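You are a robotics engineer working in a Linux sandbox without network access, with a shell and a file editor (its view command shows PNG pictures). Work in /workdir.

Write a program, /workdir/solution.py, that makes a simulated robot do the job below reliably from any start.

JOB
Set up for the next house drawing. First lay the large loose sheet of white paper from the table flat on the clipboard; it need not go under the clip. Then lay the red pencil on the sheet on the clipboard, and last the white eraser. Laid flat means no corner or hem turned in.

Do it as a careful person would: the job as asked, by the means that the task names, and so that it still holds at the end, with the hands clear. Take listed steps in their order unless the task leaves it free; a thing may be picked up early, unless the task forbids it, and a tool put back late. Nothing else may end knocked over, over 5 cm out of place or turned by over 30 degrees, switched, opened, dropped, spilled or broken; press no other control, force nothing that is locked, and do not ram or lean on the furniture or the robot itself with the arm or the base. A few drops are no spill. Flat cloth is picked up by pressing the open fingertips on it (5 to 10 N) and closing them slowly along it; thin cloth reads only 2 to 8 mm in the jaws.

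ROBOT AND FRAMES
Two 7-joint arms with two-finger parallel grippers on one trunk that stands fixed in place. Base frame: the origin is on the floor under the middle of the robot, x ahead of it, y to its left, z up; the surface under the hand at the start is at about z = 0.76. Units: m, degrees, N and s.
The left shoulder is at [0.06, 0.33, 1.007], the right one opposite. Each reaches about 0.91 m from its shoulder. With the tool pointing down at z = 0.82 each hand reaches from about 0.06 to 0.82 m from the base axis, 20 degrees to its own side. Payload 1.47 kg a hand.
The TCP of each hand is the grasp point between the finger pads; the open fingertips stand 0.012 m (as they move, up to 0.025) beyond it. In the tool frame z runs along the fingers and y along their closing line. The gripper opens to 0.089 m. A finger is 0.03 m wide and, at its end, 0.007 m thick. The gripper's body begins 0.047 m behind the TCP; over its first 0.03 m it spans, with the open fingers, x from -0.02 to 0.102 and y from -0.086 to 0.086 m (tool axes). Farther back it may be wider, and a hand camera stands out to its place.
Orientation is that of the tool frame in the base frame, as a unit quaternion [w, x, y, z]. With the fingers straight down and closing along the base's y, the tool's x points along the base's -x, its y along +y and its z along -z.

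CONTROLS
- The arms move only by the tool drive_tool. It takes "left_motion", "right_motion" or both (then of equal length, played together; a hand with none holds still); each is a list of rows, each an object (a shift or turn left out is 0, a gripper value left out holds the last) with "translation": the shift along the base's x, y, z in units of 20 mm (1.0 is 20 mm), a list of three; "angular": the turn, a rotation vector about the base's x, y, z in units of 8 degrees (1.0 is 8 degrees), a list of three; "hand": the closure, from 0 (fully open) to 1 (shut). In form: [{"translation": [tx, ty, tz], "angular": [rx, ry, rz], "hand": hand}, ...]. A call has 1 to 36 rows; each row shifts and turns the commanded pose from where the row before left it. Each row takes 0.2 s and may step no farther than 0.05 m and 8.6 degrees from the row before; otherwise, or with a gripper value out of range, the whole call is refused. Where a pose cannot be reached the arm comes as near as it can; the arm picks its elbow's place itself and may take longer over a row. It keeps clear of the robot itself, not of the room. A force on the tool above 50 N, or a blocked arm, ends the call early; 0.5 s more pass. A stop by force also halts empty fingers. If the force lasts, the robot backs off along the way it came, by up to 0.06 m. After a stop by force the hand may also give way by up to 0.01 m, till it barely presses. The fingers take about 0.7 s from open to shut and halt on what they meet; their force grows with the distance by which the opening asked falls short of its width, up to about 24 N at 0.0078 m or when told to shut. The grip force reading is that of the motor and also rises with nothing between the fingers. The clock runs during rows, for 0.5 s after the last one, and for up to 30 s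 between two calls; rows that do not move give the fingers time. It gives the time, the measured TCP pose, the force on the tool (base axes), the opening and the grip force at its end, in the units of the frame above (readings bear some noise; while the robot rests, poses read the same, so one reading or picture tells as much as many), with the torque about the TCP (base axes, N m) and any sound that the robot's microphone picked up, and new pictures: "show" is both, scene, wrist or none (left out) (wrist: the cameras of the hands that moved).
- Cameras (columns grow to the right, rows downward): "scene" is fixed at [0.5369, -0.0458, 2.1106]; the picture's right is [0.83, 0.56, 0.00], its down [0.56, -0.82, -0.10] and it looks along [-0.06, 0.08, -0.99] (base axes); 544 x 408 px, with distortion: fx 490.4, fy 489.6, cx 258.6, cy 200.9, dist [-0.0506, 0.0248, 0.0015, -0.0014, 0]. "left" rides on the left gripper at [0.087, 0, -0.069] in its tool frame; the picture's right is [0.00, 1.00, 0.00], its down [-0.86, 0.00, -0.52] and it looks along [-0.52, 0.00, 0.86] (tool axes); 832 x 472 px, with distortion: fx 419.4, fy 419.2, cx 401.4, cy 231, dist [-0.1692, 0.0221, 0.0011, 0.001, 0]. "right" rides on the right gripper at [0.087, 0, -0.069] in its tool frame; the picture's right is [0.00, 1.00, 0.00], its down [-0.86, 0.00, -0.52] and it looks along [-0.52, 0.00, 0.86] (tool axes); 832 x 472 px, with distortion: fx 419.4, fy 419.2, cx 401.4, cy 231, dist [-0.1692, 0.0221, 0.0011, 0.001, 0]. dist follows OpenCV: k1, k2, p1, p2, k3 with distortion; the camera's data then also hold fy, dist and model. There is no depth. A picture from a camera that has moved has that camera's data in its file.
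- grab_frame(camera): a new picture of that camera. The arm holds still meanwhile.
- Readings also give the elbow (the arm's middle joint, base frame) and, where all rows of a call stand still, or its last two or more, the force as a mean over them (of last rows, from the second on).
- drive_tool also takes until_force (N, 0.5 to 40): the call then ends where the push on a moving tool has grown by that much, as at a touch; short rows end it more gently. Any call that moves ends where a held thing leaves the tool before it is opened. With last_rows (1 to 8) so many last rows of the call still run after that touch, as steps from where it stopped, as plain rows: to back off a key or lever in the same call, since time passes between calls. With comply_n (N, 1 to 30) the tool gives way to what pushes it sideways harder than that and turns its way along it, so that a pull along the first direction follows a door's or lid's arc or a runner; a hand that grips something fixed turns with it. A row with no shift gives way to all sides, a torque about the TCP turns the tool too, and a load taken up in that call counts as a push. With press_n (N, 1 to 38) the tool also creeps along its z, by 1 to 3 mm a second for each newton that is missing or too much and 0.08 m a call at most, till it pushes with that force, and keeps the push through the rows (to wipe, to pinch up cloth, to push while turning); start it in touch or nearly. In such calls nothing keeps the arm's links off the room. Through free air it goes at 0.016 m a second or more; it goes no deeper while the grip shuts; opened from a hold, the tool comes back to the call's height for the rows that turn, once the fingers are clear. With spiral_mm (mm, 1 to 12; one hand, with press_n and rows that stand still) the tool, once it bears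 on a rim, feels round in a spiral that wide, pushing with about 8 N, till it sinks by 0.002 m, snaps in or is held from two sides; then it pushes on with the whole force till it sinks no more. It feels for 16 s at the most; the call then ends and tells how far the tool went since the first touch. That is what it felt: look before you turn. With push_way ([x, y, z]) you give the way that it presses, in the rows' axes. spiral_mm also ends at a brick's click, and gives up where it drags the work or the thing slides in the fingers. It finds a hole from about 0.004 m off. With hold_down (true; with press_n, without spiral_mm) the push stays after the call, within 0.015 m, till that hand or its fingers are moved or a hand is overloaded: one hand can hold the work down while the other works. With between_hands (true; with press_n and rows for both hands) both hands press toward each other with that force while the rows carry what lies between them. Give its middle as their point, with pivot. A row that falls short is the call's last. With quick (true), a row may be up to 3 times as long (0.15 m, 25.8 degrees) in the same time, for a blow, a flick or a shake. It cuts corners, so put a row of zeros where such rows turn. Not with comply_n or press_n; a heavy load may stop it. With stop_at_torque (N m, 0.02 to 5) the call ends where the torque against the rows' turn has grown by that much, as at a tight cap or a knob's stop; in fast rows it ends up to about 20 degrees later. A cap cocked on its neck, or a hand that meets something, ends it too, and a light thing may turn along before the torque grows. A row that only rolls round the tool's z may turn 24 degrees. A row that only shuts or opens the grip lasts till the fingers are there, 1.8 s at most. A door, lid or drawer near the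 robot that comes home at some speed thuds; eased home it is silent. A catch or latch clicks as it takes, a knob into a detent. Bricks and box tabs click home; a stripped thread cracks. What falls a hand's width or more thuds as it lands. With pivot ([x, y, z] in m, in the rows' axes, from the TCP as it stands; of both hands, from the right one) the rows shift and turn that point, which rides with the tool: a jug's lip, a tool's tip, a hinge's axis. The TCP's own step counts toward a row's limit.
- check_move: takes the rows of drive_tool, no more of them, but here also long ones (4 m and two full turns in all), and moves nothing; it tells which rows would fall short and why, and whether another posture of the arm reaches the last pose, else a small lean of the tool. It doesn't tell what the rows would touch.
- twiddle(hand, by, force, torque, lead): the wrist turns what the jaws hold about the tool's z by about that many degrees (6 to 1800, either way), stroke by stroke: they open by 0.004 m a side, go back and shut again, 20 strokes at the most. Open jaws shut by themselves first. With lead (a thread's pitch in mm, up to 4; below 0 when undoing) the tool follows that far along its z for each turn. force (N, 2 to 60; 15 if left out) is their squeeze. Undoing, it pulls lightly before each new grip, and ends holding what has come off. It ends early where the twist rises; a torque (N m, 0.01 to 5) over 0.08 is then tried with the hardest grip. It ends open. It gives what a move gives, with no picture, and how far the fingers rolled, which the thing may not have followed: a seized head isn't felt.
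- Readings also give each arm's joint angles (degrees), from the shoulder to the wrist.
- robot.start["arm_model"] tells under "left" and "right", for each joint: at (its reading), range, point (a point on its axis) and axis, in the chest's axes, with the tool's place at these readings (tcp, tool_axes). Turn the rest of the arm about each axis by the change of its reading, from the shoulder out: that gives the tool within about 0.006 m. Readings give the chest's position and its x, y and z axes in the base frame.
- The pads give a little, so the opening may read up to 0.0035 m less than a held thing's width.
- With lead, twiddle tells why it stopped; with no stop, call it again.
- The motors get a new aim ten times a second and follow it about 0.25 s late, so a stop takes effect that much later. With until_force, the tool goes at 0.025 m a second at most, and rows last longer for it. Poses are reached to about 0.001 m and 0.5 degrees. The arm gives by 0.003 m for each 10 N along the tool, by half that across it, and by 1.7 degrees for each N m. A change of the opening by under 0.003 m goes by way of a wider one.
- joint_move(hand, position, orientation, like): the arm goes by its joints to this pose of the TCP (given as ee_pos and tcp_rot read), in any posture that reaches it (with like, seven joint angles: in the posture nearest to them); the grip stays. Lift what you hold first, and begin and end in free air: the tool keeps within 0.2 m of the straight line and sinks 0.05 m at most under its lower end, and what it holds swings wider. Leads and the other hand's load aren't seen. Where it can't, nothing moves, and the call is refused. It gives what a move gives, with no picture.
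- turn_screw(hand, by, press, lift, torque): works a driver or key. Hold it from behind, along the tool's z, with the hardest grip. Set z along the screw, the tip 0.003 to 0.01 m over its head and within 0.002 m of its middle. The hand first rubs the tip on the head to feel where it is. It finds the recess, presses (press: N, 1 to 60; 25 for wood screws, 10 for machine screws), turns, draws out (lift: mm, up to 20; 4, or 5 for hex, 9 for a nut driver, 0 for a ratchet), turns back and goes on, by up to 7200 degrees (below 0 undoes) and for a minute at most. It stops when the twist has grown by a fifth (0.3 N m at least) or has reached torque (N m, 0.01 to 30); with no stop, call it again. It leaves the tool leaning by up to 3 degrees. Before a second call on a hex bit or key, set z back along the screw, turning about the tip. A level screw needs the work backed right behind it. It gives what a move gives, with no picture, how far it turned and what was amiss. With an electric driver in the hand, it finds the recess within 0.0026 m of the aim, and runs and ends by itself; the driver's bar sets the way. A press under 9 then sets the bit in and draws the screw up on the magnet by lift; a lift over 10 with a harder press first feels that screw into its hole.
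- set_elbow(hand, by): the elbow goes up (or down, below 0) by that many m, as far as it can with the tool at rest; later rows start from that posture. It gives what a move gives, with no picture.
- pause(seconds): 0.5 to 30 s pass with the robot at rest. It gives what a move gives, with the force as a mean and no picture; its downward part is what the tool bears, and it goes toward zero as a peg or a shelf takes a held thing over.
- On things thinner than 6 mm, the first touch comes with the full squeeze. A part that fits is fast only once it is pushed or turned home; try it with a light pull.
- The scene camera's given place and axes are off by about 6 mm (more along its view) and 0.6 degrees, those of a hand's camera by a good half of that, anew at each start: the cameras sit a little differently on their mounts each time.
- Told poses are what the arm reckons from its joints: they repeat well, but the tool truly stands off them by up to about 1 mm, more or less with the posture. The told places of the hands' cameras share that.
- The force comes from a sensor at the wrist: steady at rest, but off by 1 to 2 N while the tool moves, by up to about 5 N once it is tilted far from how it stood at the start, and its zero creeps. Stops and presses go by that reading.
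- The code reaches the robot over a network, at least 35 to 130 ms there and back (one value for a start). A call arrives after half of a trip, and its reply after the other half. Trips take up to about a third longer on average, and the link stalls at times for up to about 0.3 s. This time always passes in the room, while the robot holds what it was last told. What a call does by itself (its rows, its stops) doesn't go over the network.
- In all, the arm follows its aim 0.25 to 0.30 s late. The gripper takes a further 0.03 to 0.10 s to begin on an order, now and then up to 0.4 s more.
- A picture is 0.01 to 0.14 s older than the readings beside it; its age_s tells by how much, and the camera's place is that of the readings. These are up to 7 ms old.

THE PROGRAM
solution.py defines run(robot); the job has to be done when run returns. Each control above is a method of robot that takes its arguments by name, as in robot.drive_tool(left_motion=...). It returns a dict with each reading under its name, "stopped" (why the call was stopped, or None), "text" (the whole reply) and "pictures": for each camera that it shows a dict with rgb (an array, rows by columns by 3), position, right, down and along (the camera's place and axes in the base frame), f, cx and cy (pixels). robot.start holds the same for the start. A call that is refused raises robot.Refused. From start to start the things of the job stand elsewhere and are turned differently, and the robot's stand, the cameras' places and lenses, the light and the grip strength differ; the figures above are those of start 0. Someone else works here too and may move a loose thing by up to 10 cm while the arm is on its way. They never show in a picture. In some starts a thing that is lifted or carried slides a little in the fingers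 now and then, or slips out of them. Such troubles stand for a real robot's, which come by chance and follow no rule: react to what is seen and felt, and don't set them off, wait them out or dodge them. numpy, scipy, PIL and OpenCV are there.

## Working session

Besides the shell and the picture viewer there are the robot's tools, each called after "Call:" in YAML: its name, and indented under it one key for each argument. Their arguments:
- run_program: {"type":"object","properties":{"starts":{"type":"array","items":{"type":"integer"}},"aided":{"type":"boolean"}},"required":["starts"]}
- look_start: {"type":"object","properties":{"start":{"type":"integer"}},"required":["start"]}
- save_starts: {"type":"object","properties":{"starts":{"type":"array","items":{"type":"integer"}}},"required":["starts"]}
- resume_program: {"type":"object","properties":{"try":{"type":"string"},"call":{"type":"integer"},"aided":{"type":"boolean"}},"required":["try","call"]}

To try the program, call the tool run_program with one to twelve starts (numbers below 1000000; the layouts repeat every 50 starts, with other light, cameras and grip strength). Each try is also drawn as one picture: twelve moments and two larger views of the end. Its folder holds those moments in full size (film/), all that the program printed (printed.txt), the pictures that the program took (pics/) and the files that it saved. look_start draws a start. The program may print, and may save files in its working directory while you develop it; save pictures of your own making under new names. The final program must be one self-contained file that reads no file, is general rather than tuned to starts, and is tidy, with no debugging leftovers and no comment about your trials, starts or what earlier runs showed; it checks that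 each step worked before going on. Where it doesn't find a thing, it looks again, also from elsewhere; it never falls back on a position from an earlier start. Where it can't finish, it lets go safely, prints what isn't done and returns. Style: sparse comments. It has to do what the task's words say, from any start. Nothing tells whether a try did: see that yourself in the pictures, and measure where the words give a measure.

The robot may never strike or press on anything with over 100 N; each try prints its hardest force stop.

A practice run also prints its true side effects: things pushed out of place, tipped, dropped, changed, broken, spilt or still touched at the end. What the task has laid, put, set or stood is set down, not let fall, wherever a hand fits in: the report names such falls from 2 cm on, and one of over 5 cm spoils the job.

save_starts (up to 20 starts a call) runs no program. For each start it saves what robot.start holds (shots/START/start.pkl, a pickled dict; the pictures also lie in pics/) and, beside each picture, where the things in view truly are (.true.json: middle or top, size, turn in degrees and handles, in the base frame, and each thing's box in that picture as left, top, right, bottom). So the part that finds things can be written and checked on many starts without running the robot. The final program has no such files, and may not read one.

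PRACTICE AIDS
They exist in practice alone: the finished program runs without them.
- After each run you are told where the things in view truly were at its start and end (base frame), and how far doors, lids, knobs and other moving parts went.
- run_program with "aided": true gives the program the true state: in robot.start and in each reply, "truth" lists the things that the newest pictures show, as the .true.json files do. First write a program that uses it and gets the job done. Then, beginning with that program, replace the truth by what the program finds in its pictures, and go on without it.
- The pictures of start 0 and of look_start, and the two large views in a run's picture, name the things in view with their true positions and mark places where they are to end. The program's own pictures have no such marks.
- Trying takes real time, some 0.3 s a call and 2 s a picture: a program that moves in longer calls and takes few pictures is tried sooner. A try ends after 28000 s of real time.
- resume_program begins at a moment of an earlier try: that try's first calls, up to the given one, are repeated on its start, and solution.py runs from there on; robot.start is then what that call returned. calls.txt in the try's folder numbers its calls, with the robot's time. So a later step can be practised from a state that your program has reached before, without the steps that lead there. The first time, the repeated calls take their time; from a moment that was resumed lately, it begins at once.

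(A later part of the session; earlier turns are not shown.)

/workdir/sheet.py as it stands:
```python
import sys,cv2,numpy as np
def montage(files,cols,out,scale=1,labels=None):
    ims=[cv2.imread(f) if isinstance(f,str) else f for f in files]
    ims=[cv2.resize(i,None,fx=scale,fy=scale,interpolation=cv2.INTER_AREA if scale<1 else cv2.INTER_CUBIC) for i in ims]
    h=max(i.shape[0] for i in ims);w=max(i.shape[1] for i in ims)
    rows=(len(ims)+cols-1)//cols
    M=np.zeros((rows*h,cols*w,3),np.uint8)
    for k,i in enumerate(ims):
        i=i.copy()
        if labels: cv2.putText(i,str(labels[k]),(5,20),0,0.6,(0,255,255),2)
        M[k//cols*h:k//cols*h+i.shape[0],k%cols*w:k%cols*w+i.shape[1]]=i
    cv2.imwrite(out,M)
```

View /workdir/v/m0.png

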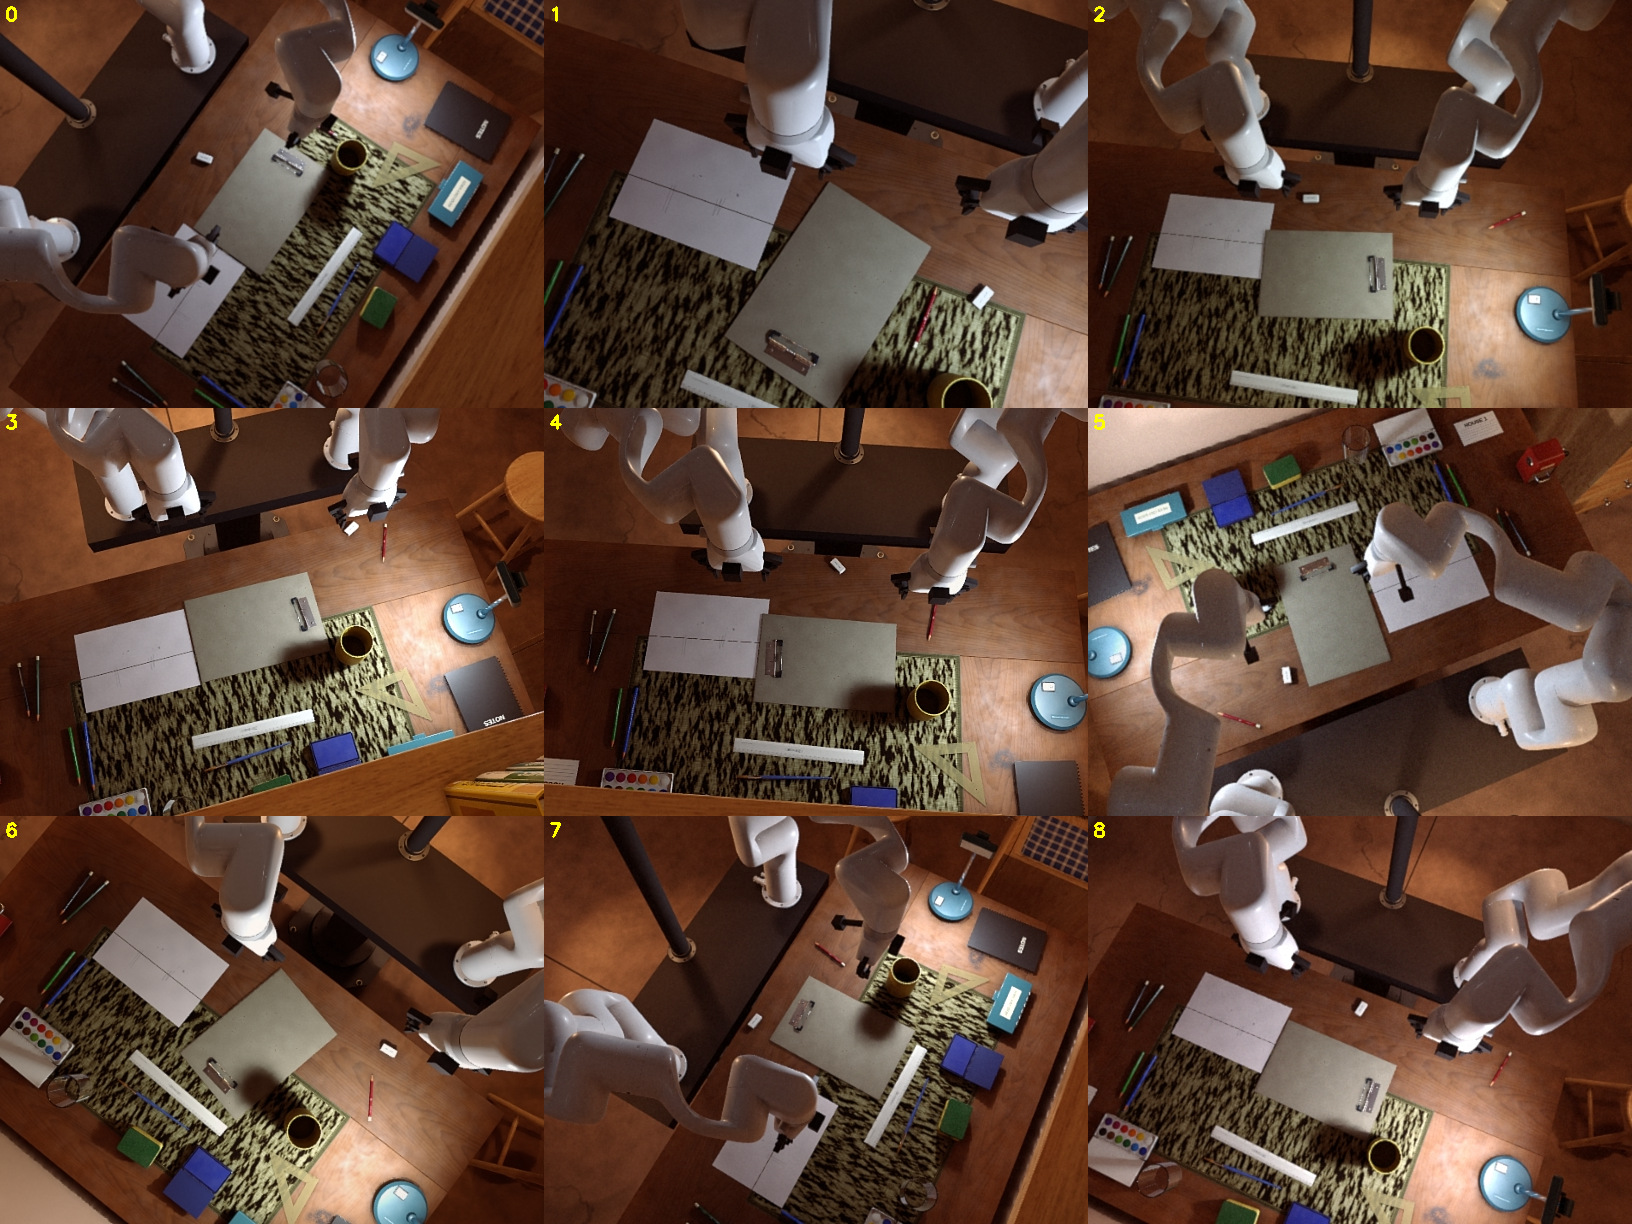

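View /workdir/v/m9.png

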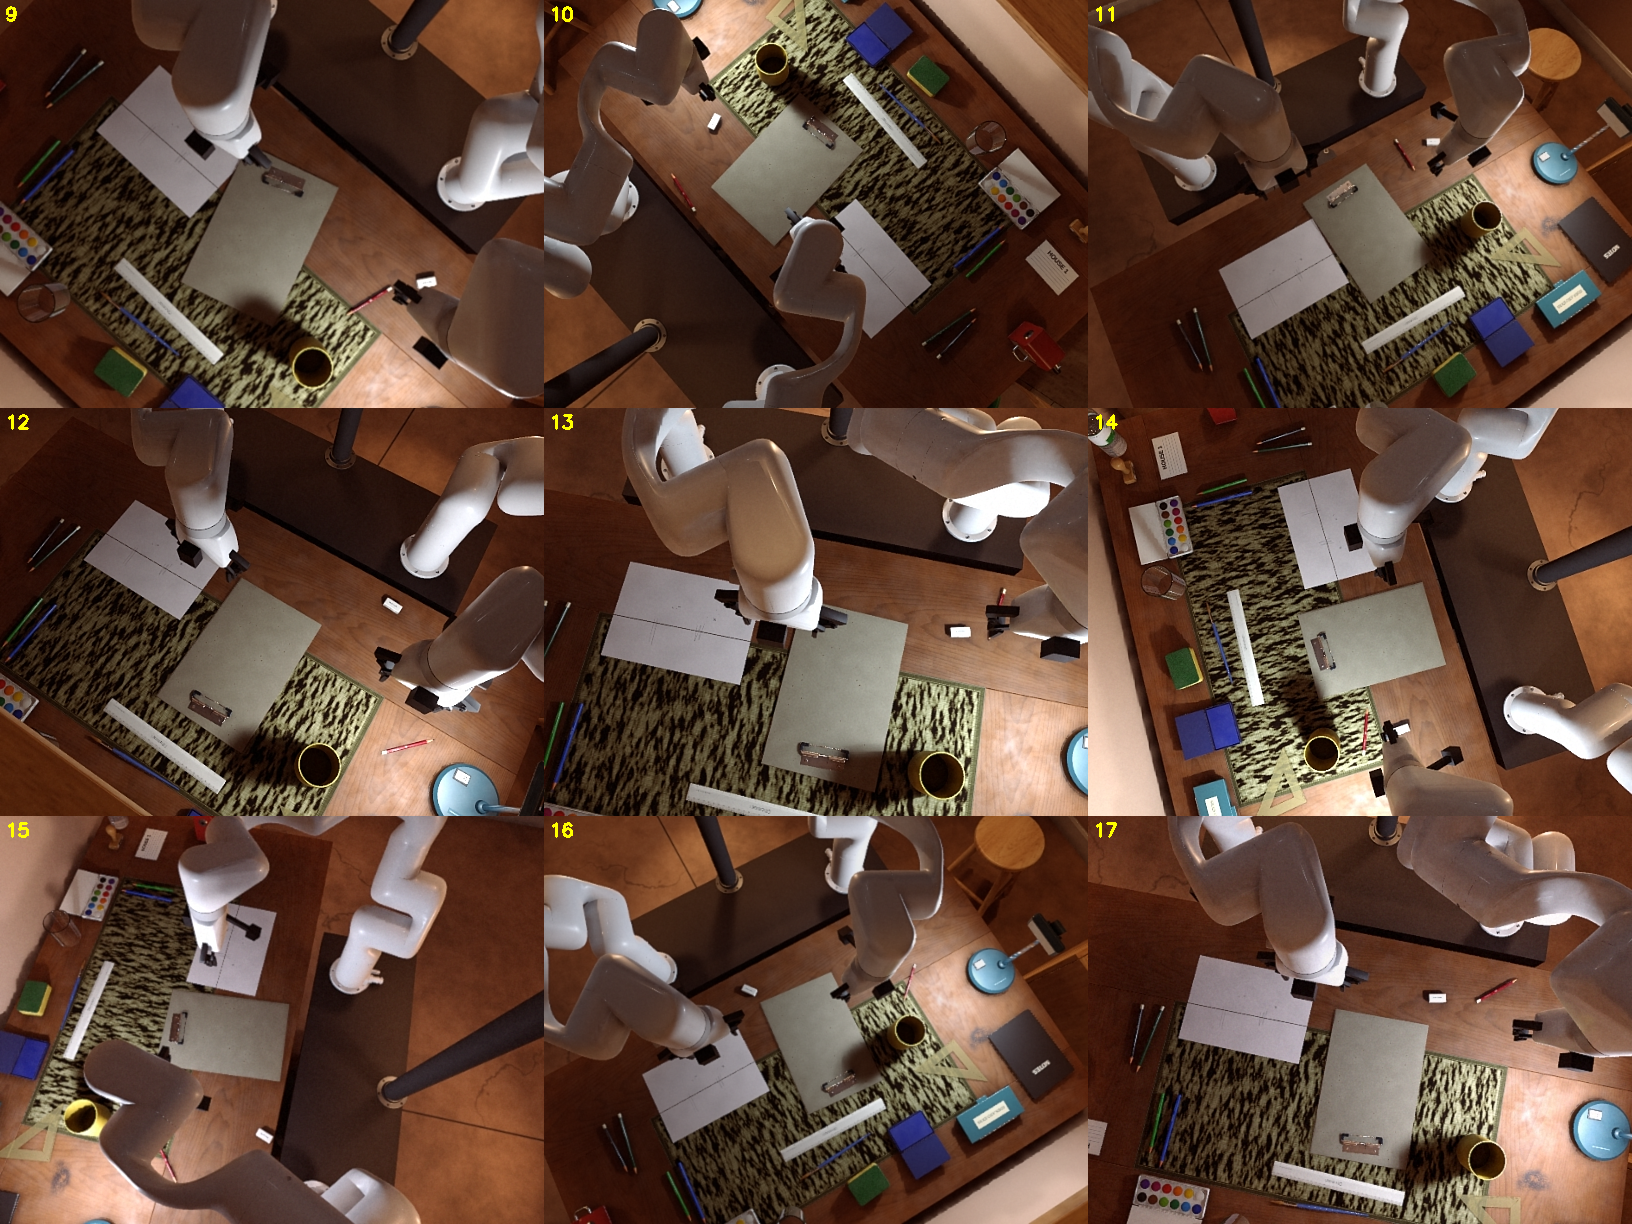

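```bash
cd /workdir; python3 -c "
from sheet import *
montage([f'shots/{i}/pics/000_{c}.png' for i in (1,3,9) for c in ('right','left')],2,'v/w.png',1)
"
python3 - <<'E'
import json,pickle,numpy as np
for i in range(30):
    t=json.load(open(f'/workdir/shots/{i}/pics/000_scene.true.json'))['things']
    g={(o['name']+('_top' if 'top' in o else '')):o for o in t}
    lamp=np.array(g['drawing lamp']['centre'][:2]) if 'drawing lamp' in g else None
    cb=g['clipboard']; c=np.array(cb['centre'][:2]); a=np.radians(cb['yaw']); u=np.array([np.cos(a),np.sin(a)]); v=np.array([-u[1],u[0]])
    f=lambda p:np.round([(np.array(p[:2])-c)@u,(np.array(p[:2])-c)@v],3)
    print(i,g['scrap paper sheet']['centre'],cb['centre'],cb['yaw'],'top',f(g['clipboard_top']['top']),g['clipboard_top']['yaw'],'clip',f(g['wire clip']['handles'][0]),f(g['wire clip']['pivot']),g['two B pencil']['centre'],g['eraser']['centre'])
E
```

```text
0 [0.43, -0.24, 0.76] [0.471, 0.085, 0.764] -90.0 top [ 0.023 -0.004] -90.0 clip [-0.113  0.002] [-0.129  0.   ] [0.479, 0.346, 0.764] [0.27, 0.091, 0.766]
1 [0.48, -0.29, 0.76] [0.575, -0.002, 0.764] 166.0 top [ 0.024 -0.003] 166.0 clip [-0.113  0.001] [-0.129 -0.001] [0.56, 0.176, 0.764] [0.495, 0.264, 0.766]
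2 [0.484, -0.34, 0.76] [0.554, -0.022, 0.764] -85.0 top [ 0.024 -0.003] -85.0 clip [-0.112  0.001] [-0.129 -0.001] [0.357, 0.449, 0.764] [0.353, -0.093, 0.766]
3 [0.53, -0.39, 0.76] [0.521, -0.065, 0.764] -90.0 top [ 0.023 -0.004] -90.0 clip [-0.113  0.002] [-0.129  0.   ] [0.384, 0.34, 0.764] [0.318, 0.264, 0.766]
4 [0.48, -0.34, 0.76] [0.534, -0.035, 0.764] 90.0 top [ 0.023 -0.004] 90.0 clip [-0.113  0.002] [-0.129  0.001] [0.407, 0.232, 0.764] [0.273, -0.019, 0.766]
5 [0.43, -0.29, 0.76] [0.435, -0.012, 0.764] 177.0 top [ 0.023 -0.004] 177.0 clip [-0.112  0.001] [-0.129 -0.001] [0.257, 0.313, 0.764] [0.319, 0.155, 0.766]
6 [0.58, -0.34, 0.76] [0.592, -0.004, 0.764] 168.0 top [ 0.023 -0.003] 168.0 clip [-0.113  0.001] [-0.129 -0.001] [0.523, 0.31, 0.764] [0.399, 0.273, 0.766]
7 [0.43, -0.34, 0.76] [0.455, -0.012, 0.764] 0.0 top [ 0.023 -0.004] 0.0 clip [-0.113  0.002] [-0.129  0.   ] [0.301, 0.196, 0.764] [0.219, -0.097, 0.766]
8 [0.48, -0.29, 0.76] [0.528, 0.035, 0.764] -90.0 top [ 0.023 -0.004] -90.0 clip [-0.113  0.002] [-0.129  0.   ] [0.314, 0.486, 0.764] [0.3, 0.05, 0.766]
9 [0.428, -0.237, 0.76] [0.46, 0.052, 0.764] 16.0 top [ 0.023 -0.003] 16.0 clip [-0.113  0.001] [-0.129 -0.   ] [0.414, 0.331, 0.764] [0.296, 0.401, 0.766]
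10 [0.43, -0.24, 0.76] [0.456, 0.086, 0.764] -174.0 top [ 0.024 -0.004] -174.0 clip [-0.112  0.002] [-0.129  0.   ] [0.211, 0.223, 0.764] [0.395, 0.306, 0.766]
11 [0.48, -0.24, 0.76] [0.485, 0.03, 0.764] 4.0 top [ 0.024 -0.004] 4.0 clip [-0.112  0.001] [-0.128 -0.001] [0.345, 0.251, 0.764] [0.35, 0.35, 0.766]
12 [0.43, -0.24, 0.76] [0.541, 0.082, 0.764] 180.0 top [ 0.023 -0.004] 180.0 clip [-0.113  0.002] [-0.129  0.001] [0.514, 0.491, 0.764] [0.239, 0.319, 0.766]
13 [0.43, -0.24, 0.76] [0.511, 0.104, 0.764] 178.0 top [ 0.023 -0.003] 178.0 clip [-0.113  0.002] [-0.129  0.   ] [0.287, 0.407, 0.764] [0.341, 0.333, 0.766]
14 [0.43, -0.29, 0.76] [0.405, 0.035, 0.764] 179.0 top [ 0.023 -0.004] 179.0 clip [-0.113  0.002] [-0.129 -0.   ] [0.487, 0.254, 0.764] [0.399, 0.277, 0.766]
15 [0.43, -0.34, 0.76] [0.386, -0.059, 0.764] -175.0 top [ 0.024 -0.003] -175.0 clip [-0.112  0.002] [-0.129 -0.001] [0.444, 0.305, 0.764] [0.216, 0.188, 0.766]
16 [0.43, -0.34, 0.76] [0.484, -0.002, 0.764] 176.0 top [ 0.023 -0.003] 176.0 clip [-0.112  0.003] [-0.128  0.001] [0.463, 0.309, 0.764] [0.256, -0.109, 0.766]Traceback (most recent call last):
  File "<stdin>", line 8, in <module>
KeyError: 'wire clip'
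```

View /workdir/v/w.png

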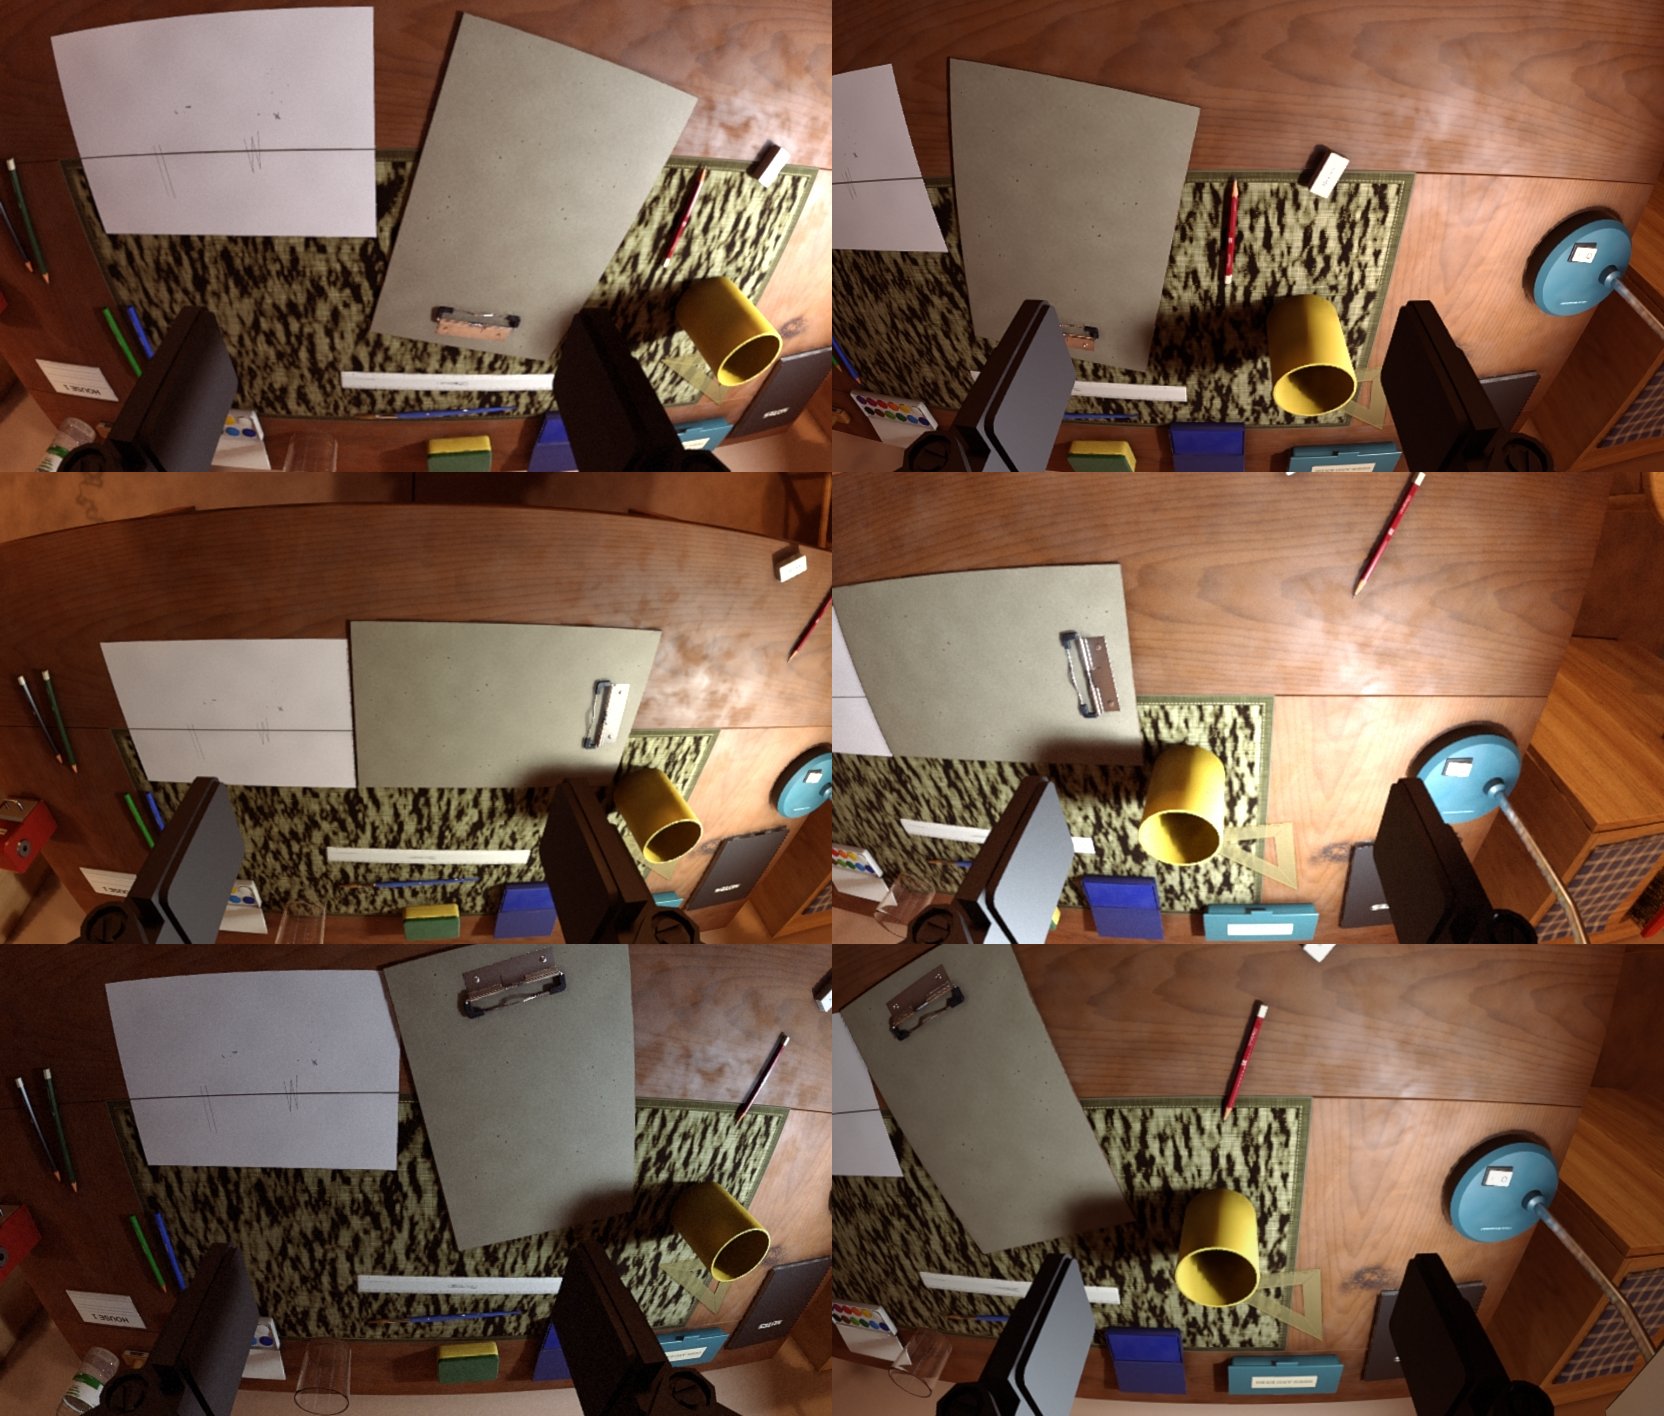

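```bash
cd /workdir; cat > lib.py <<'E'
import numpy as np, cv2, pickle
from scipy.spatial.transform import Rotation as Rot
def down(yaw):
    return Rot.from_euler('z',yaw,degrees=True)*Rot.from_quat([0,1,0,0])
class Bot:
    def __init__(s,robot):
        s.r=robot; s.last=robot.start; s.n=0
    def pos(s,h): return np.array(s.last[h+'_ee_pos'],float)
    def rot(s,h):
        w,x,y,z=s.last[h+'_tcp_rot']; return Rot.from_quat([x,y,z,w])
    def rows(s,h,p=None,R=None,hand=None,step=0.04,turn=8,n=None):
        d=np.zeros(3) if p is None else np.array(p)-s.pos(h)
        a=np.zeros(3) if R is None else (R*s.rot(h).inv()).as_rotvec(degrees=True)
        n=n or max(1,int(np.ceil(np.linalg.norm(d)/step)),int(np.ceil(np.linalg.norm(a)/turn)))
        rows=[dict(translation=list(d/n/0.02),angular=list(a/n/8)) for _ in range(n)]
        if hand is not None:
            for r in rows:r['hand']=hand
        return rows
    def drive(s,h,rows,**k):
        for i in range(0,len(rows),36):
            s.last=s.r.drive_tool(**{h+'_motion':rows[i:i+36]},**k)
            s.log(h)
            if s.last['stopped']:break
        return s.last
    def log(s,h):
        l=s.last
        print(h,'t',l['time'],'p',l[h+'_ee_pos'],'F',l[h+'_force'],'gap',l[h+'_finger_gap'],'gf',l[h+'_gripper_force'],'j',l[h+'_joint angles'],'stop',l['stopped'])
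        for o in l.get('truth',[]) if isinstance(l.get('truth'),list) else []:
            if 'sheet' in o['name']: print('    ',{k:v for k,v in o.items() if k!='box'})
    def go(s,h,p=None,R=None,hand=None,step=0.04,turn=8,n=None,**k):
        return s.drive(h,s.rows(h,p,R,hand,step,turn,n),**k)
    def by(s,h,d,**k): return s.go(h,s.pos(h)+np.array(d),**k)
def truth(l):
    t=l['truth']
    if isinstance(t,dict): t=t['things']
    return {(o['name']+('_top' if 'top' in o else '')):o for o in t}
def look_rot(eye_tcp,target):
    pass
E
cat > solution.py <<'E'
import sys; sys.path.insert(0,'/workdir')
from lib import *
def run(robot):
    b=Bot(robot)
    print(type(robot.start['truth']))
    T=truth(robot.start)
    c=np.array(T['scrap paper sheet']['centre'])
    # left hand as observer
    Ro=Rot.from_euler('x',-55,degrees=True)*down(-90)
    b.go('left',[c[0],c[1]+0.30,0.88],Rot.from_euler('x',-25,degrees=True)*down(-90),show='wrist')
    b.go('right',[c[0],c[1],0.80],down(0),show='both')
    b.by('right',[0,0,-0.04],step=0.004,until_force=3)
    print(b.last['text'])
    b.drive('right',[{}]*5,press_n=7)
    robot.grab_frame(camera='left')
    for a in range(4):
        b.drive('right',[dict(hand=(a+(i+1)/5)/4) for i in range(5)],press_n=7,show='both')
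        robot.grab_frame(camera='left')
    print(b.last['text'])
    b.by('right',[0,0,0.03],step=0.01,show='both')
    robot.grab_frame(camera='left')
    b.by('right',[0,0,0.1],step=0.02,show='both')
    robot.grab_frame(camera='left')
    b.by('right',[0,0,-0.125],step=0.02,show='both')
    robot.grab_frame(camera='left')
    b.drive('right',[dict(hand=1-(i+1)/10) for i in range(10)],show='both')
    robot.grab_frame(camera='left')
    b.by('right',[0,0,0.2],step=0.02,show='both')
    robot.grab_frame(camera='left')
E
```

```text
(no output)
```

Call:
run_program:
  starts: [0]
  aided: true

```text
start 0: the program ran to its end; ended at 31 s after 23 calls; force stops 0; side effects: none; picture: runs/003_start0/film.png
truly, at the start (base frame, m): scrap paper sheet middle [0.43, -0.24, 0.76], its own corners [[0.323, -0.387, 0.76], [0.533, -0.39, 0.76], [0.537, -0.093, 0.76], [0.327, -0.09, 0.76]], 100% lying open; clipboard top [0.467, 0.062, 0.763], turned -90.0 degrees; two B pencil middle [0.479, 0.346, 0.764], turned -173.0 degrees; eraser middle [0.27, 0.091, 0.766], turned 15.0 degrees; pencil pot middle [0.598, 0.307, 0.81], turned -90.0 degrees; wire clip middle [0.472, 0.2, 0.765], turned to -0.8 degrees (shut -1.0, open 75.0); clipboard middle [0.471, 0.085, 0.764], turned -90.0 degrees; lamp head middle [0.55, 0.614, 1.061], turned to 0.0 degrees (shut -25.0, open 20.0); broad set square middle [0.764, 0.369, 0.761], turned -82.0 degrees; lamp switch middle [0.518, 0.607, 0.793], turned to 10.0 degrees (shut -10.0, open 10.0); long ruler middle [0.729, 0.01, 0.761], turned 88.0 degrees; drawing lamp middle [0.55, 0.635, 0.922], turned -90.0 degrees
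truly, at the end (base frame, m): scrap paper sheet middle [0.429, -0.241, 0.766], its own corners [[0.332, -0.375, 0.76], [0.542, -0.361, 0.76], [0.527, -0.107, 0.76], [0.318, -0.12, 0.76]], 88% lying open; clipboard top [0.467, 0.062, 0.763], turned -90.0 degrees; two B pencil middle [0.479, 0.346, 0.764], turned -173.0 degrees; eraser middle [0.27, 0.091, 0.766], turned 15.0 degrees; clipboard middle [0.471, 0.085, 0.764], turned -90.0 degrees; wire clip middle [0.472, 0.2, 0.765], turned to -0.8 degrees (shut -1.0, open 75.0); pencil pot middle [0.598, 0.307, 0.81], turned -90.0 degrees; long ruler middle [0.729, 0.01, 0.761], turned 88.0 degrees; hard pencil middle [0.491, -0.5, 0.764], turned -8.0 degrees; soft pencil middle [0.486, -0.535, 0.764], turned 3.0 degrees; colour pencil middle [0.691, -0.4, 0.764], turned -2.0 degrees; colour pencil middle [0.681, -0.435, 0.764], turned 1.0 degrees; art brush middle [0.791, -0.02, 0.765], turned -87.0 degrees; ink pad middle [0.833, 0.19, 0.767], turned -90.0 degrees; broad set square middle [0.764, 0.369, 0.761], turned -82.0 degrees
truly, parts that move: wire clip turns from -1 (shut) to 75 (open) degrees: -0.8 at the start, -0.8 to -0.8 on the way, -0.8 at the end; lamp head turns from -25 (shut) to 20 (open) degrees: 0 at the start, 0 to 0 on the way, 0 at the end; lamp switch turns from -10 (shut) to 10 (open) degrees: 10 at the start, 10 to 10 on the way, 10 at the end
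 -170.2]
right_elbow: [0.1289, -0.2989, 1.295]
right joints allow a turn about the tool's z of: [360.0, 0.0]
chest position: [-0.0001, 0.0001, 1.0071]
chest axes: [[1.0, 0.0, 0.0001], [0.0, 1.0, -0.0001], [-0.0001, 0.0001, 1.0]]
right t 20.8 p [0.4301, -0.2399, 0.8119] F [-0.2, -0.6, -0.1] gap 0.0015 gf 24.0 j [44.6, -0.6, -30.9, 146.8, -0.8, 33.6, -166.0] stop None
     {'name': 'scrap paper sheet', 'centre': [0.43, -0.24, 0.778], 'corners': [[0.533, -0.343, 0.76], [0.536, -0.14, 0.76], [0.326, -0.137, 0.76], [0.323, -0.339, 0.76]], 'top_z': 0.828, 'own_corners': [[0.323, -0.339, 0.76], [0.533, -0.343, 0.76], [0.536, -0.14, 0.76], [0.326, -0.137, 0.76]], 'lies_open': 0.7}
right t 22.6 p [0.4296, -0.2399, 0.9115] F [0.2, -0.2, -0.3] gap 0.0015 gf 23.8 j [42.6, -14.8, -27.9, 140.3, -8.8, 53.1, -159.5] stop None
     {'name': 'scrap paper sheet', 'centre': [0.429, -0.24, 0.856], 'corners': [[0.534, -0.2, 0.787], [0.324, -0.189, 0.793], [0.325, -0.283, 0.788], [0.535, -0.294, 0.794]], 'top_z': 0.927, 'own_corners': [[0.325, -0.283, 0.788], [0.535, -0.294, 0.794], [0.534, -0.2, 0.787], [0.324, -0.189, 0.793]], 'lies_open': 0.33}
right t 24.9 p [0.4305, -0.2403, 0.7866] F [0.0, 0.1, 0.5] gap 0.0015 gf 24.1 j [43.3, 4.4, -29.1, 147.4, 4.3, 28.7, -169.8] stop None
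     {'name': 'scrap paper sheet', 'centre': [0.43, -0.24, 0.766], 'corners': [[0.535, -0.347, 0.76], [0.535, -0.132, 0.76], [0.325, -0.133, 0.76], [0.325, -0.348, 0.76]], 'top_z': 0.802, 'own_corners': [[0.325, -0.348, 0.76], [0.535, -0.347, 0.76], [0.535, -0.132, 0.76], [0.325, -0.133, 0.76]], 'lies_open': 0.74}
right t 28.2 p [0.4301, -0.2404, 0.7868] F [-0.2, -0.4, 0.3] gap 0.0889 gf 0.0 j [43.3, 4.3, -29.1, 147.4, 4.1, 28.7, -169.4] stop None
     {'name': 'scrap paper sheet', 'centre': [0.429, -0.241, 0.766], 'corners': [[0.542, -0.361, 0.76], [0.527, -0.107, 0.76], [0.318, -0.12, 0.76], [0.332, -0.375, 0.76]], 'top_z': 0.798, 'own_corners': [[0.332, -0.375, 0.76], [0.542, -0.361, 0.76], [0.527, -0.107, 0.76], [0.318, -0.12, 0.76]], 'lies_open': 0.88}
right t 31.3 p [0.43, -0.2395, 0.9873] F [0.1, -0.2, -0.1] gap 0.0889 gf 0.1 j [44.0, -20.4, -27.0, 131.8, -10.1, 66.7, -157.6] stop None
     {'name': 'scrap paper sheet', 'centre': [0.429, -0.241, 0.766], 'corners': [[0.542, -0.361, 0.76], [0.527, -0.107, 0.76], [0.318, -0.12, 0.76], [0.332, -0.375, 0.76]], 'top_z': 0.798, 'own_corners': [[0.332, -0.375, 0.76], [0.542, -0.361, 0.76], [0.527, -0.107, 0.76], [0.318, -0.12, 0.76]], 'lies_open': 0.88}
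```

View /workdir/runs/003_start0/film.png

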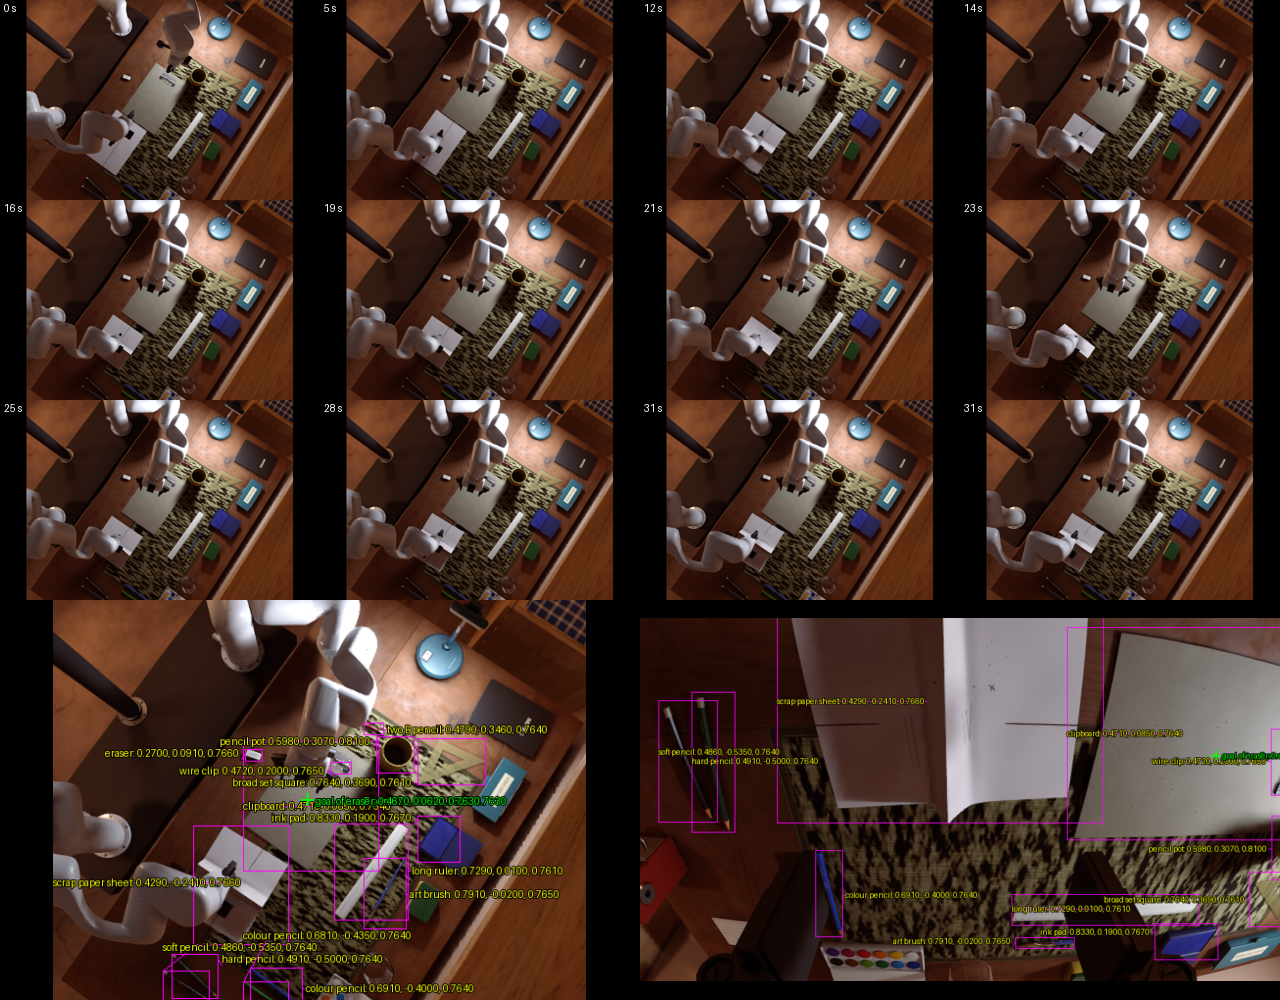

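```bash
cd /workdir/runs/003_start0; ls . pics film; cat calls.txt; head -c 6000 printed.txt
```

```text
.:
calls.txt
film
film.png
pics
printed.txt
solution.py

film:
00_0s.png
01_5s.png
02_12s.png
03_14s.png
04_16s.png
05_19s.png
06_21s.png
07_23s.png
08_25s.png
09_28s.png
10_31s.png
11_31s.png

pics:
000_left.json
000_left.png
000_right.json
000_right.png
000_scene.json
000_scene.png
001_left.json
001_left.png
002_right.json
002_right.png
002_scene.json
002_scene.png
005_left.json
005_left.png
006_right.json
006_right.png
006_scene.json
006_scene.png
007_left.json
007_left.png
008_right.json
008_right.png
008_scene.json
008_scene.png
009_left.json
009_left.png
010_right.json
010_right.png
010_scene.json
010_scene.png
011_left.json
011_left.png
012_right.json
012_right.png
012_scene.json
012_scene.png
013_left.json
013_left.png
014_right.json
014_right.png
014_scene.json
014_scene.png
015_left.json
015_left.png
016_right.json
016_right.png
016_scene.json
016_scene.png
017_left.json
017_left.png
018_right.json
018_right.png
018_scene.json
018_scene.png
019_left.json
019_left.png
020_right.json
020_right.png
020_scene.json
020_scene.png
021_left.json
021_left.png
022_right.json
022_right.png
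022_scene.json
022_scene.png
023_left.json
023_left.png
1 3.2 s drive_tool
2 5.4 s drive_tool
3 8.0 s drive_tool
4 9.7 s drive_tool
5 9.7 s grab_frame
6 12.2 s drive_tool
7 12.3 s grab_frame
8 14.2 s drive_tool
9 14.3 s grab_frame
10 16.4 s drive_tool
11 16.6 s grab_frame
12 19.2 s drive_tool
13 19.3 s grab_frame
14 20.8 s drive_tool
15 20.9 s grab_frame
16 22.6 s drive_tool
17 22.9 s grab_frame
18 24.9 s drive_tool
19 25.1 s grab_frame
20 28.2 s drive_tool
21 28.4 s grab_frame
22 31.3 s drive_tool
23 31.4 s grab_frame
<class 'list'>
left t 3.2 p [0.4347, 0.0921, 0.9036] F [0.0, -0.1, -0.3] gap 0.0889 gf 0.1 j [131.3, -115.0, -62.8, 133.7, -89.9, 105.1, -175.4] stop None
     {'name': 'scrap paper sheet', 'centre': [0.43, -0.24, 0.76], 'corners': [[0.533, -0.39, 0.76], [0.537, -0.093, 0.76], [0.327, -0.09, 0.76], [0.323, -0.387, 0.76]], 'top_z': 0.76, 'own_corners': [[0.323, -0.387, 0.76], [0.533, -0.39, 0.76], [0.537, -0.093, 0.76], [0.327, -0.09, 0.76]], 'lies_open': 1.0}
right t 5.4 p [0.4302, -0.2402, 0.8006] F [0.1, -0.1, 0.1] gap 0.0889 gf 0.0 j [46.1, 1.7, -32.3, 146.9, 1.7, 31.7, -167.5] stop None
     {'name': 'scrap paper sheet', 'centre': [0.43, -0.24, 0.76], 'corners': [[0.533, -0.39, 0.76], [0.537, -0.093, 0.76], [0.327, -0.09, 0.76], [0.323, -0.387, 0.76]], 'top_z': 0.76, 'own_corners': [[0.323, -0.387, 0.76], [0.533, -0.39, 0.76], [0.537, -0.093, 0.76], [0.327, -0.09, 0.76]], 'lies_open': 1.0}
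right t 8.0 p [0.4307, -0.2399, 0.7731] F [-0.1, 0.0, 1.0] gap 0.0889 gf 0.1 j [45.0, 7.4, -30.2, 147.2, 8.2, 26.7, -172.3] stop stopped in row 10 (right hand): the force on the tool changed by as much as was asked; the commanded pose now lies on the row's line, as far along as the tool got
     {'name': 'scrap paper sheet', 'centre': [0.431, -0.24, 0.76], 'corners': [[0.534, -0.39, 0.76], [0.537, -0.093, 0.76], [0.327, -0.09, 0.76], [0.324, -0.387, 0.76]], 'top_z': 0.76, 'own_corners': [[0.324, -0.387, 0.76], [0.534, -0.39, 0.76], [0.537, -0.093, 0.76], [0.327, -0.09, 0.76]], 'lies_open': 1.0}
time: 8.0
left_ee_pos: [0.4347, 0.0925, 0.9039]
left_tcp_rot: [0.13, 0.595, 0.783, -0.13]
left_force: [0.2, 0.1, -0.2]
left_wrist_torque: [-0.02, 0.02, 0.0]
left_finger_gap: 0.0889
left_gripper_force: 0.0
left_joint angles: [131.3, -114.9, -62.7, 133.7, -89.9, 105.1, -175.4]
left_elbow: [0.2772, 0.5069, 0.9049]
right_ee_pos: [0.4307, -0.2399, 0.7731]
right_tcp_rot: [0.0, 0.001, 1.0, 0.0]
right_force: [-0.1, 0.0, 1.0]
right_wrist_torque: [0.02, -0.02, 0.0]
right_finger_gap: 0.0889
right_gripper_force: 0.1
right_joint angles: [45.0, 7.4, -30.2, 147.2, 8.2, 26.7, -172.3]
right_elbow: [0.1371, -0.2899, 1.2921]
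right joints allow a turn about the tool's z of: [360.0, 0.0]
chest position: [0.0, 0.0, 1.0071]
chest axes: [[1.0, 0.0, 0.0], [0.0, 1.0, 0.0], [0.0, 0.0, 1.0]]
stopped in row 10 (right hand): the force on the tool changed by as much as was asked; the commanded pose now lies on the row's line, as far along as the tool got
right t 9.7 p [0.4309, -0.2398, 0.7729] F [-1.9, -0.2, 7.4] gap 0.0891 gf 0.2 j [44.9, 7.4, -30.1, 147.2, 8.4, 26.5, -172.4] stop None
     {'name': 'scrap paper sheet', 'centre': [0.431, -0.24, 0.76], 'corners': [[0.534, -0.39, 0.76], [0.537, -0.093, 0.76], [0.327, -0.09, 0.76], [0.324, -0.387, 0.76]], 'top_z': 0.76, 'own_corners': [[0.324, -0.387, 0.76], [0.534, -0.39, 0.76], [0.537, -0.093, 0.76], [0.327, -0.09, 0.76]], 'lies_open': 1.0}
right t 12.2 p [0.4331, -0.2396, 0.78] F [1.4, -0.2, 8.1] gap 0.0675 gf 2.1 j [44.9, 6.2, -30.4, 147.0, 6.8, 27.6, -171.4] stop None
     {'name': 'scrap paper sheet', 'centre': [0.433, -0.239, 0.764], 'corners': [[0.536, -0.378, 0.76], [0.538, -0.102, 0.76], [0.328, -0.102, 0.76], [0.326, -0.375, 0.76]], 'top_z': 0.788, 'own_corners': [[0.326, -0.375, 0.76], [0.536, -0.378, 0.76], [0.538, -0.102, 0.76], [0.328, -0.102, 0.76]], 'lies_open': 0.94}
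right t 14.2 p [0.4326, -0.2389, 0.7847] F [1.7, -0.3, 7.9] gap 0.0436 gf 1.3 j [45.0, 5.1, -30.6, 147.1, 5.5, 28.2, -170.5] stop None
     {'name': 'scrap paper sheet', 'centre': [0.432, -0.239, 0.765], 'corners': [[0.536, -0.367, 0.76], [0.538, -0.112, 0.76], [0.328, -0.112, 0.76], [0.326, -0.364, 0.76]], 'top_z': 0.797, 'own_corners': [[0.326, -0.364, 0.76], [0.536, -0.367, 0.76], [0.538, -0.112, 0.76], [0.328, -0.112, 0.76]], 'lies_open': 0.86}
right t 16.4 p [0.4322, -0.2392, 0.7862] F [0.9, 0.3, 7.4] gap 0.0216 gf 0.2 j [44.9, 4.7, -30.6, 147.2, 5.2, 28.4, -170.1] stop None
     {'name': 'scrap paper sheet', 'centre': [0.432, -0.239, 0.766], 'corners': [[0.535, -0.356, 0.76], [0.537, -0.124, 0.76], [0.328, -0.123, 0.76], [0.325, -0.353, 0.76]], 'top_z': 0.801, 'own_corners': [[0.325, -0.353, 0.76], [0.535, -0.356, 0.76], [0.537, -0.124, 0.76], [0.328, -0.123, 0.76]], 'lies_open': 0.8}
right t 19.2 p [0.4318, -0.239, 0.7856] F [-0.9, 0.6, 8.1] gap 0.0015 gf 24.2 j [44.8, 5.0, -30.4, 147.0, 5.0, 28.7, -170.2] stop None
     {'name': 'scrap paper sheet', 'centre': [0.431, -0.239, 0.766], 'corners': [[0.536, -0.346, 0.76], [0.536, -0.131, 0.76], [0.327, -0.132, 0.76], [0.326, -0.347, 0.76]], 'top_z': 0.801, 'own_corners': [[0.326, -0.347, 0.76], [0.536, -0.346, 0.76], [0.536, -0.131, 0.76], [0.327, -0.132, 0.76]], 'lies_open': 0.74}
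time: 19.2
left_ee_pos: [0.4346, 0.0926, 0.9039]
left_tcp_rot: [0.13, 0.595, 0.783, -0.13]
left_force: [0.0, 0.0, 0.0]
left_mean force: [0.01, 0.0, -0.09]
left_wrist_torque: [0.0, -0.01, 0.0]
left_finger_gap: 0.0889
left_gripper_force: 0.1
left_joint angles: [131.2, -114.9, -62.8, 133.7, -89.9, 105.0, -175.4]
left_elbow: [0.2772, 0.5069, 0.9049]
right_ee_pos: [0.4318, -0.239, 0.7856]
right_tcp_rot: [0.001, -0.002, 1.0, -0.001]
right_force: [-0.9, 0.6, 8.1]
right_mean force: [-0.13, 0.12, 6.94]
right_wrist_torque: [0.05, 0.0, 0.01]
right_finger_gap: 0.0015
right_gripper_force: 24.2
right_joint angles: [44.8, 5.0, -30.4, 147.0, 5.0, 28.7, -170.2]
right_elbow: [0.1289, -0.2989, 1.295]
right joints allow a turn about the tool's z of: [360.0, 0.0]
chest position: [-0.0001, 0.0001, 1.0071]
chest axes: [[1.0, 0.0, 0.0001], [0.0, 1.0, -0.0001], [-0.0001, 0.0001, 1.0]]
right t 20.8 p [0.4301, -0.2399, 0.8119] F [-0.2, -0.6, -0.1] gap 0.0015 gf 24.0 j [44.6, -0.6, -30.9, 146.8, -0.8, 33.6, -166.0] stop None
     {'name': 'scrap paper sheet', 'centre': [0.43, -0.24, 0.778], 'corners': [[0.533, -0.343, 0.76], [0.536, -0.14, 0.76], [0.326, -0.137, 0.76], [0.323, -0.339, 0.76]], 'top_z': 0.828, 'own_corners': [[0.323, -0.339, 0.76], [0.533, -0.343, 0.76], [0.536, -0.14, 0.76], [0.326, -0.137, 
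```

```bash
cd /workdir; python3 -c "
from sheet import *
n=['007','009','011','013','015','017','019','021','023']
montage([f'runs/003_start0/pics/{i}_left.png' for i in n],3,'v/w.png',0.6,n)
"
```

```text
(no output)
```

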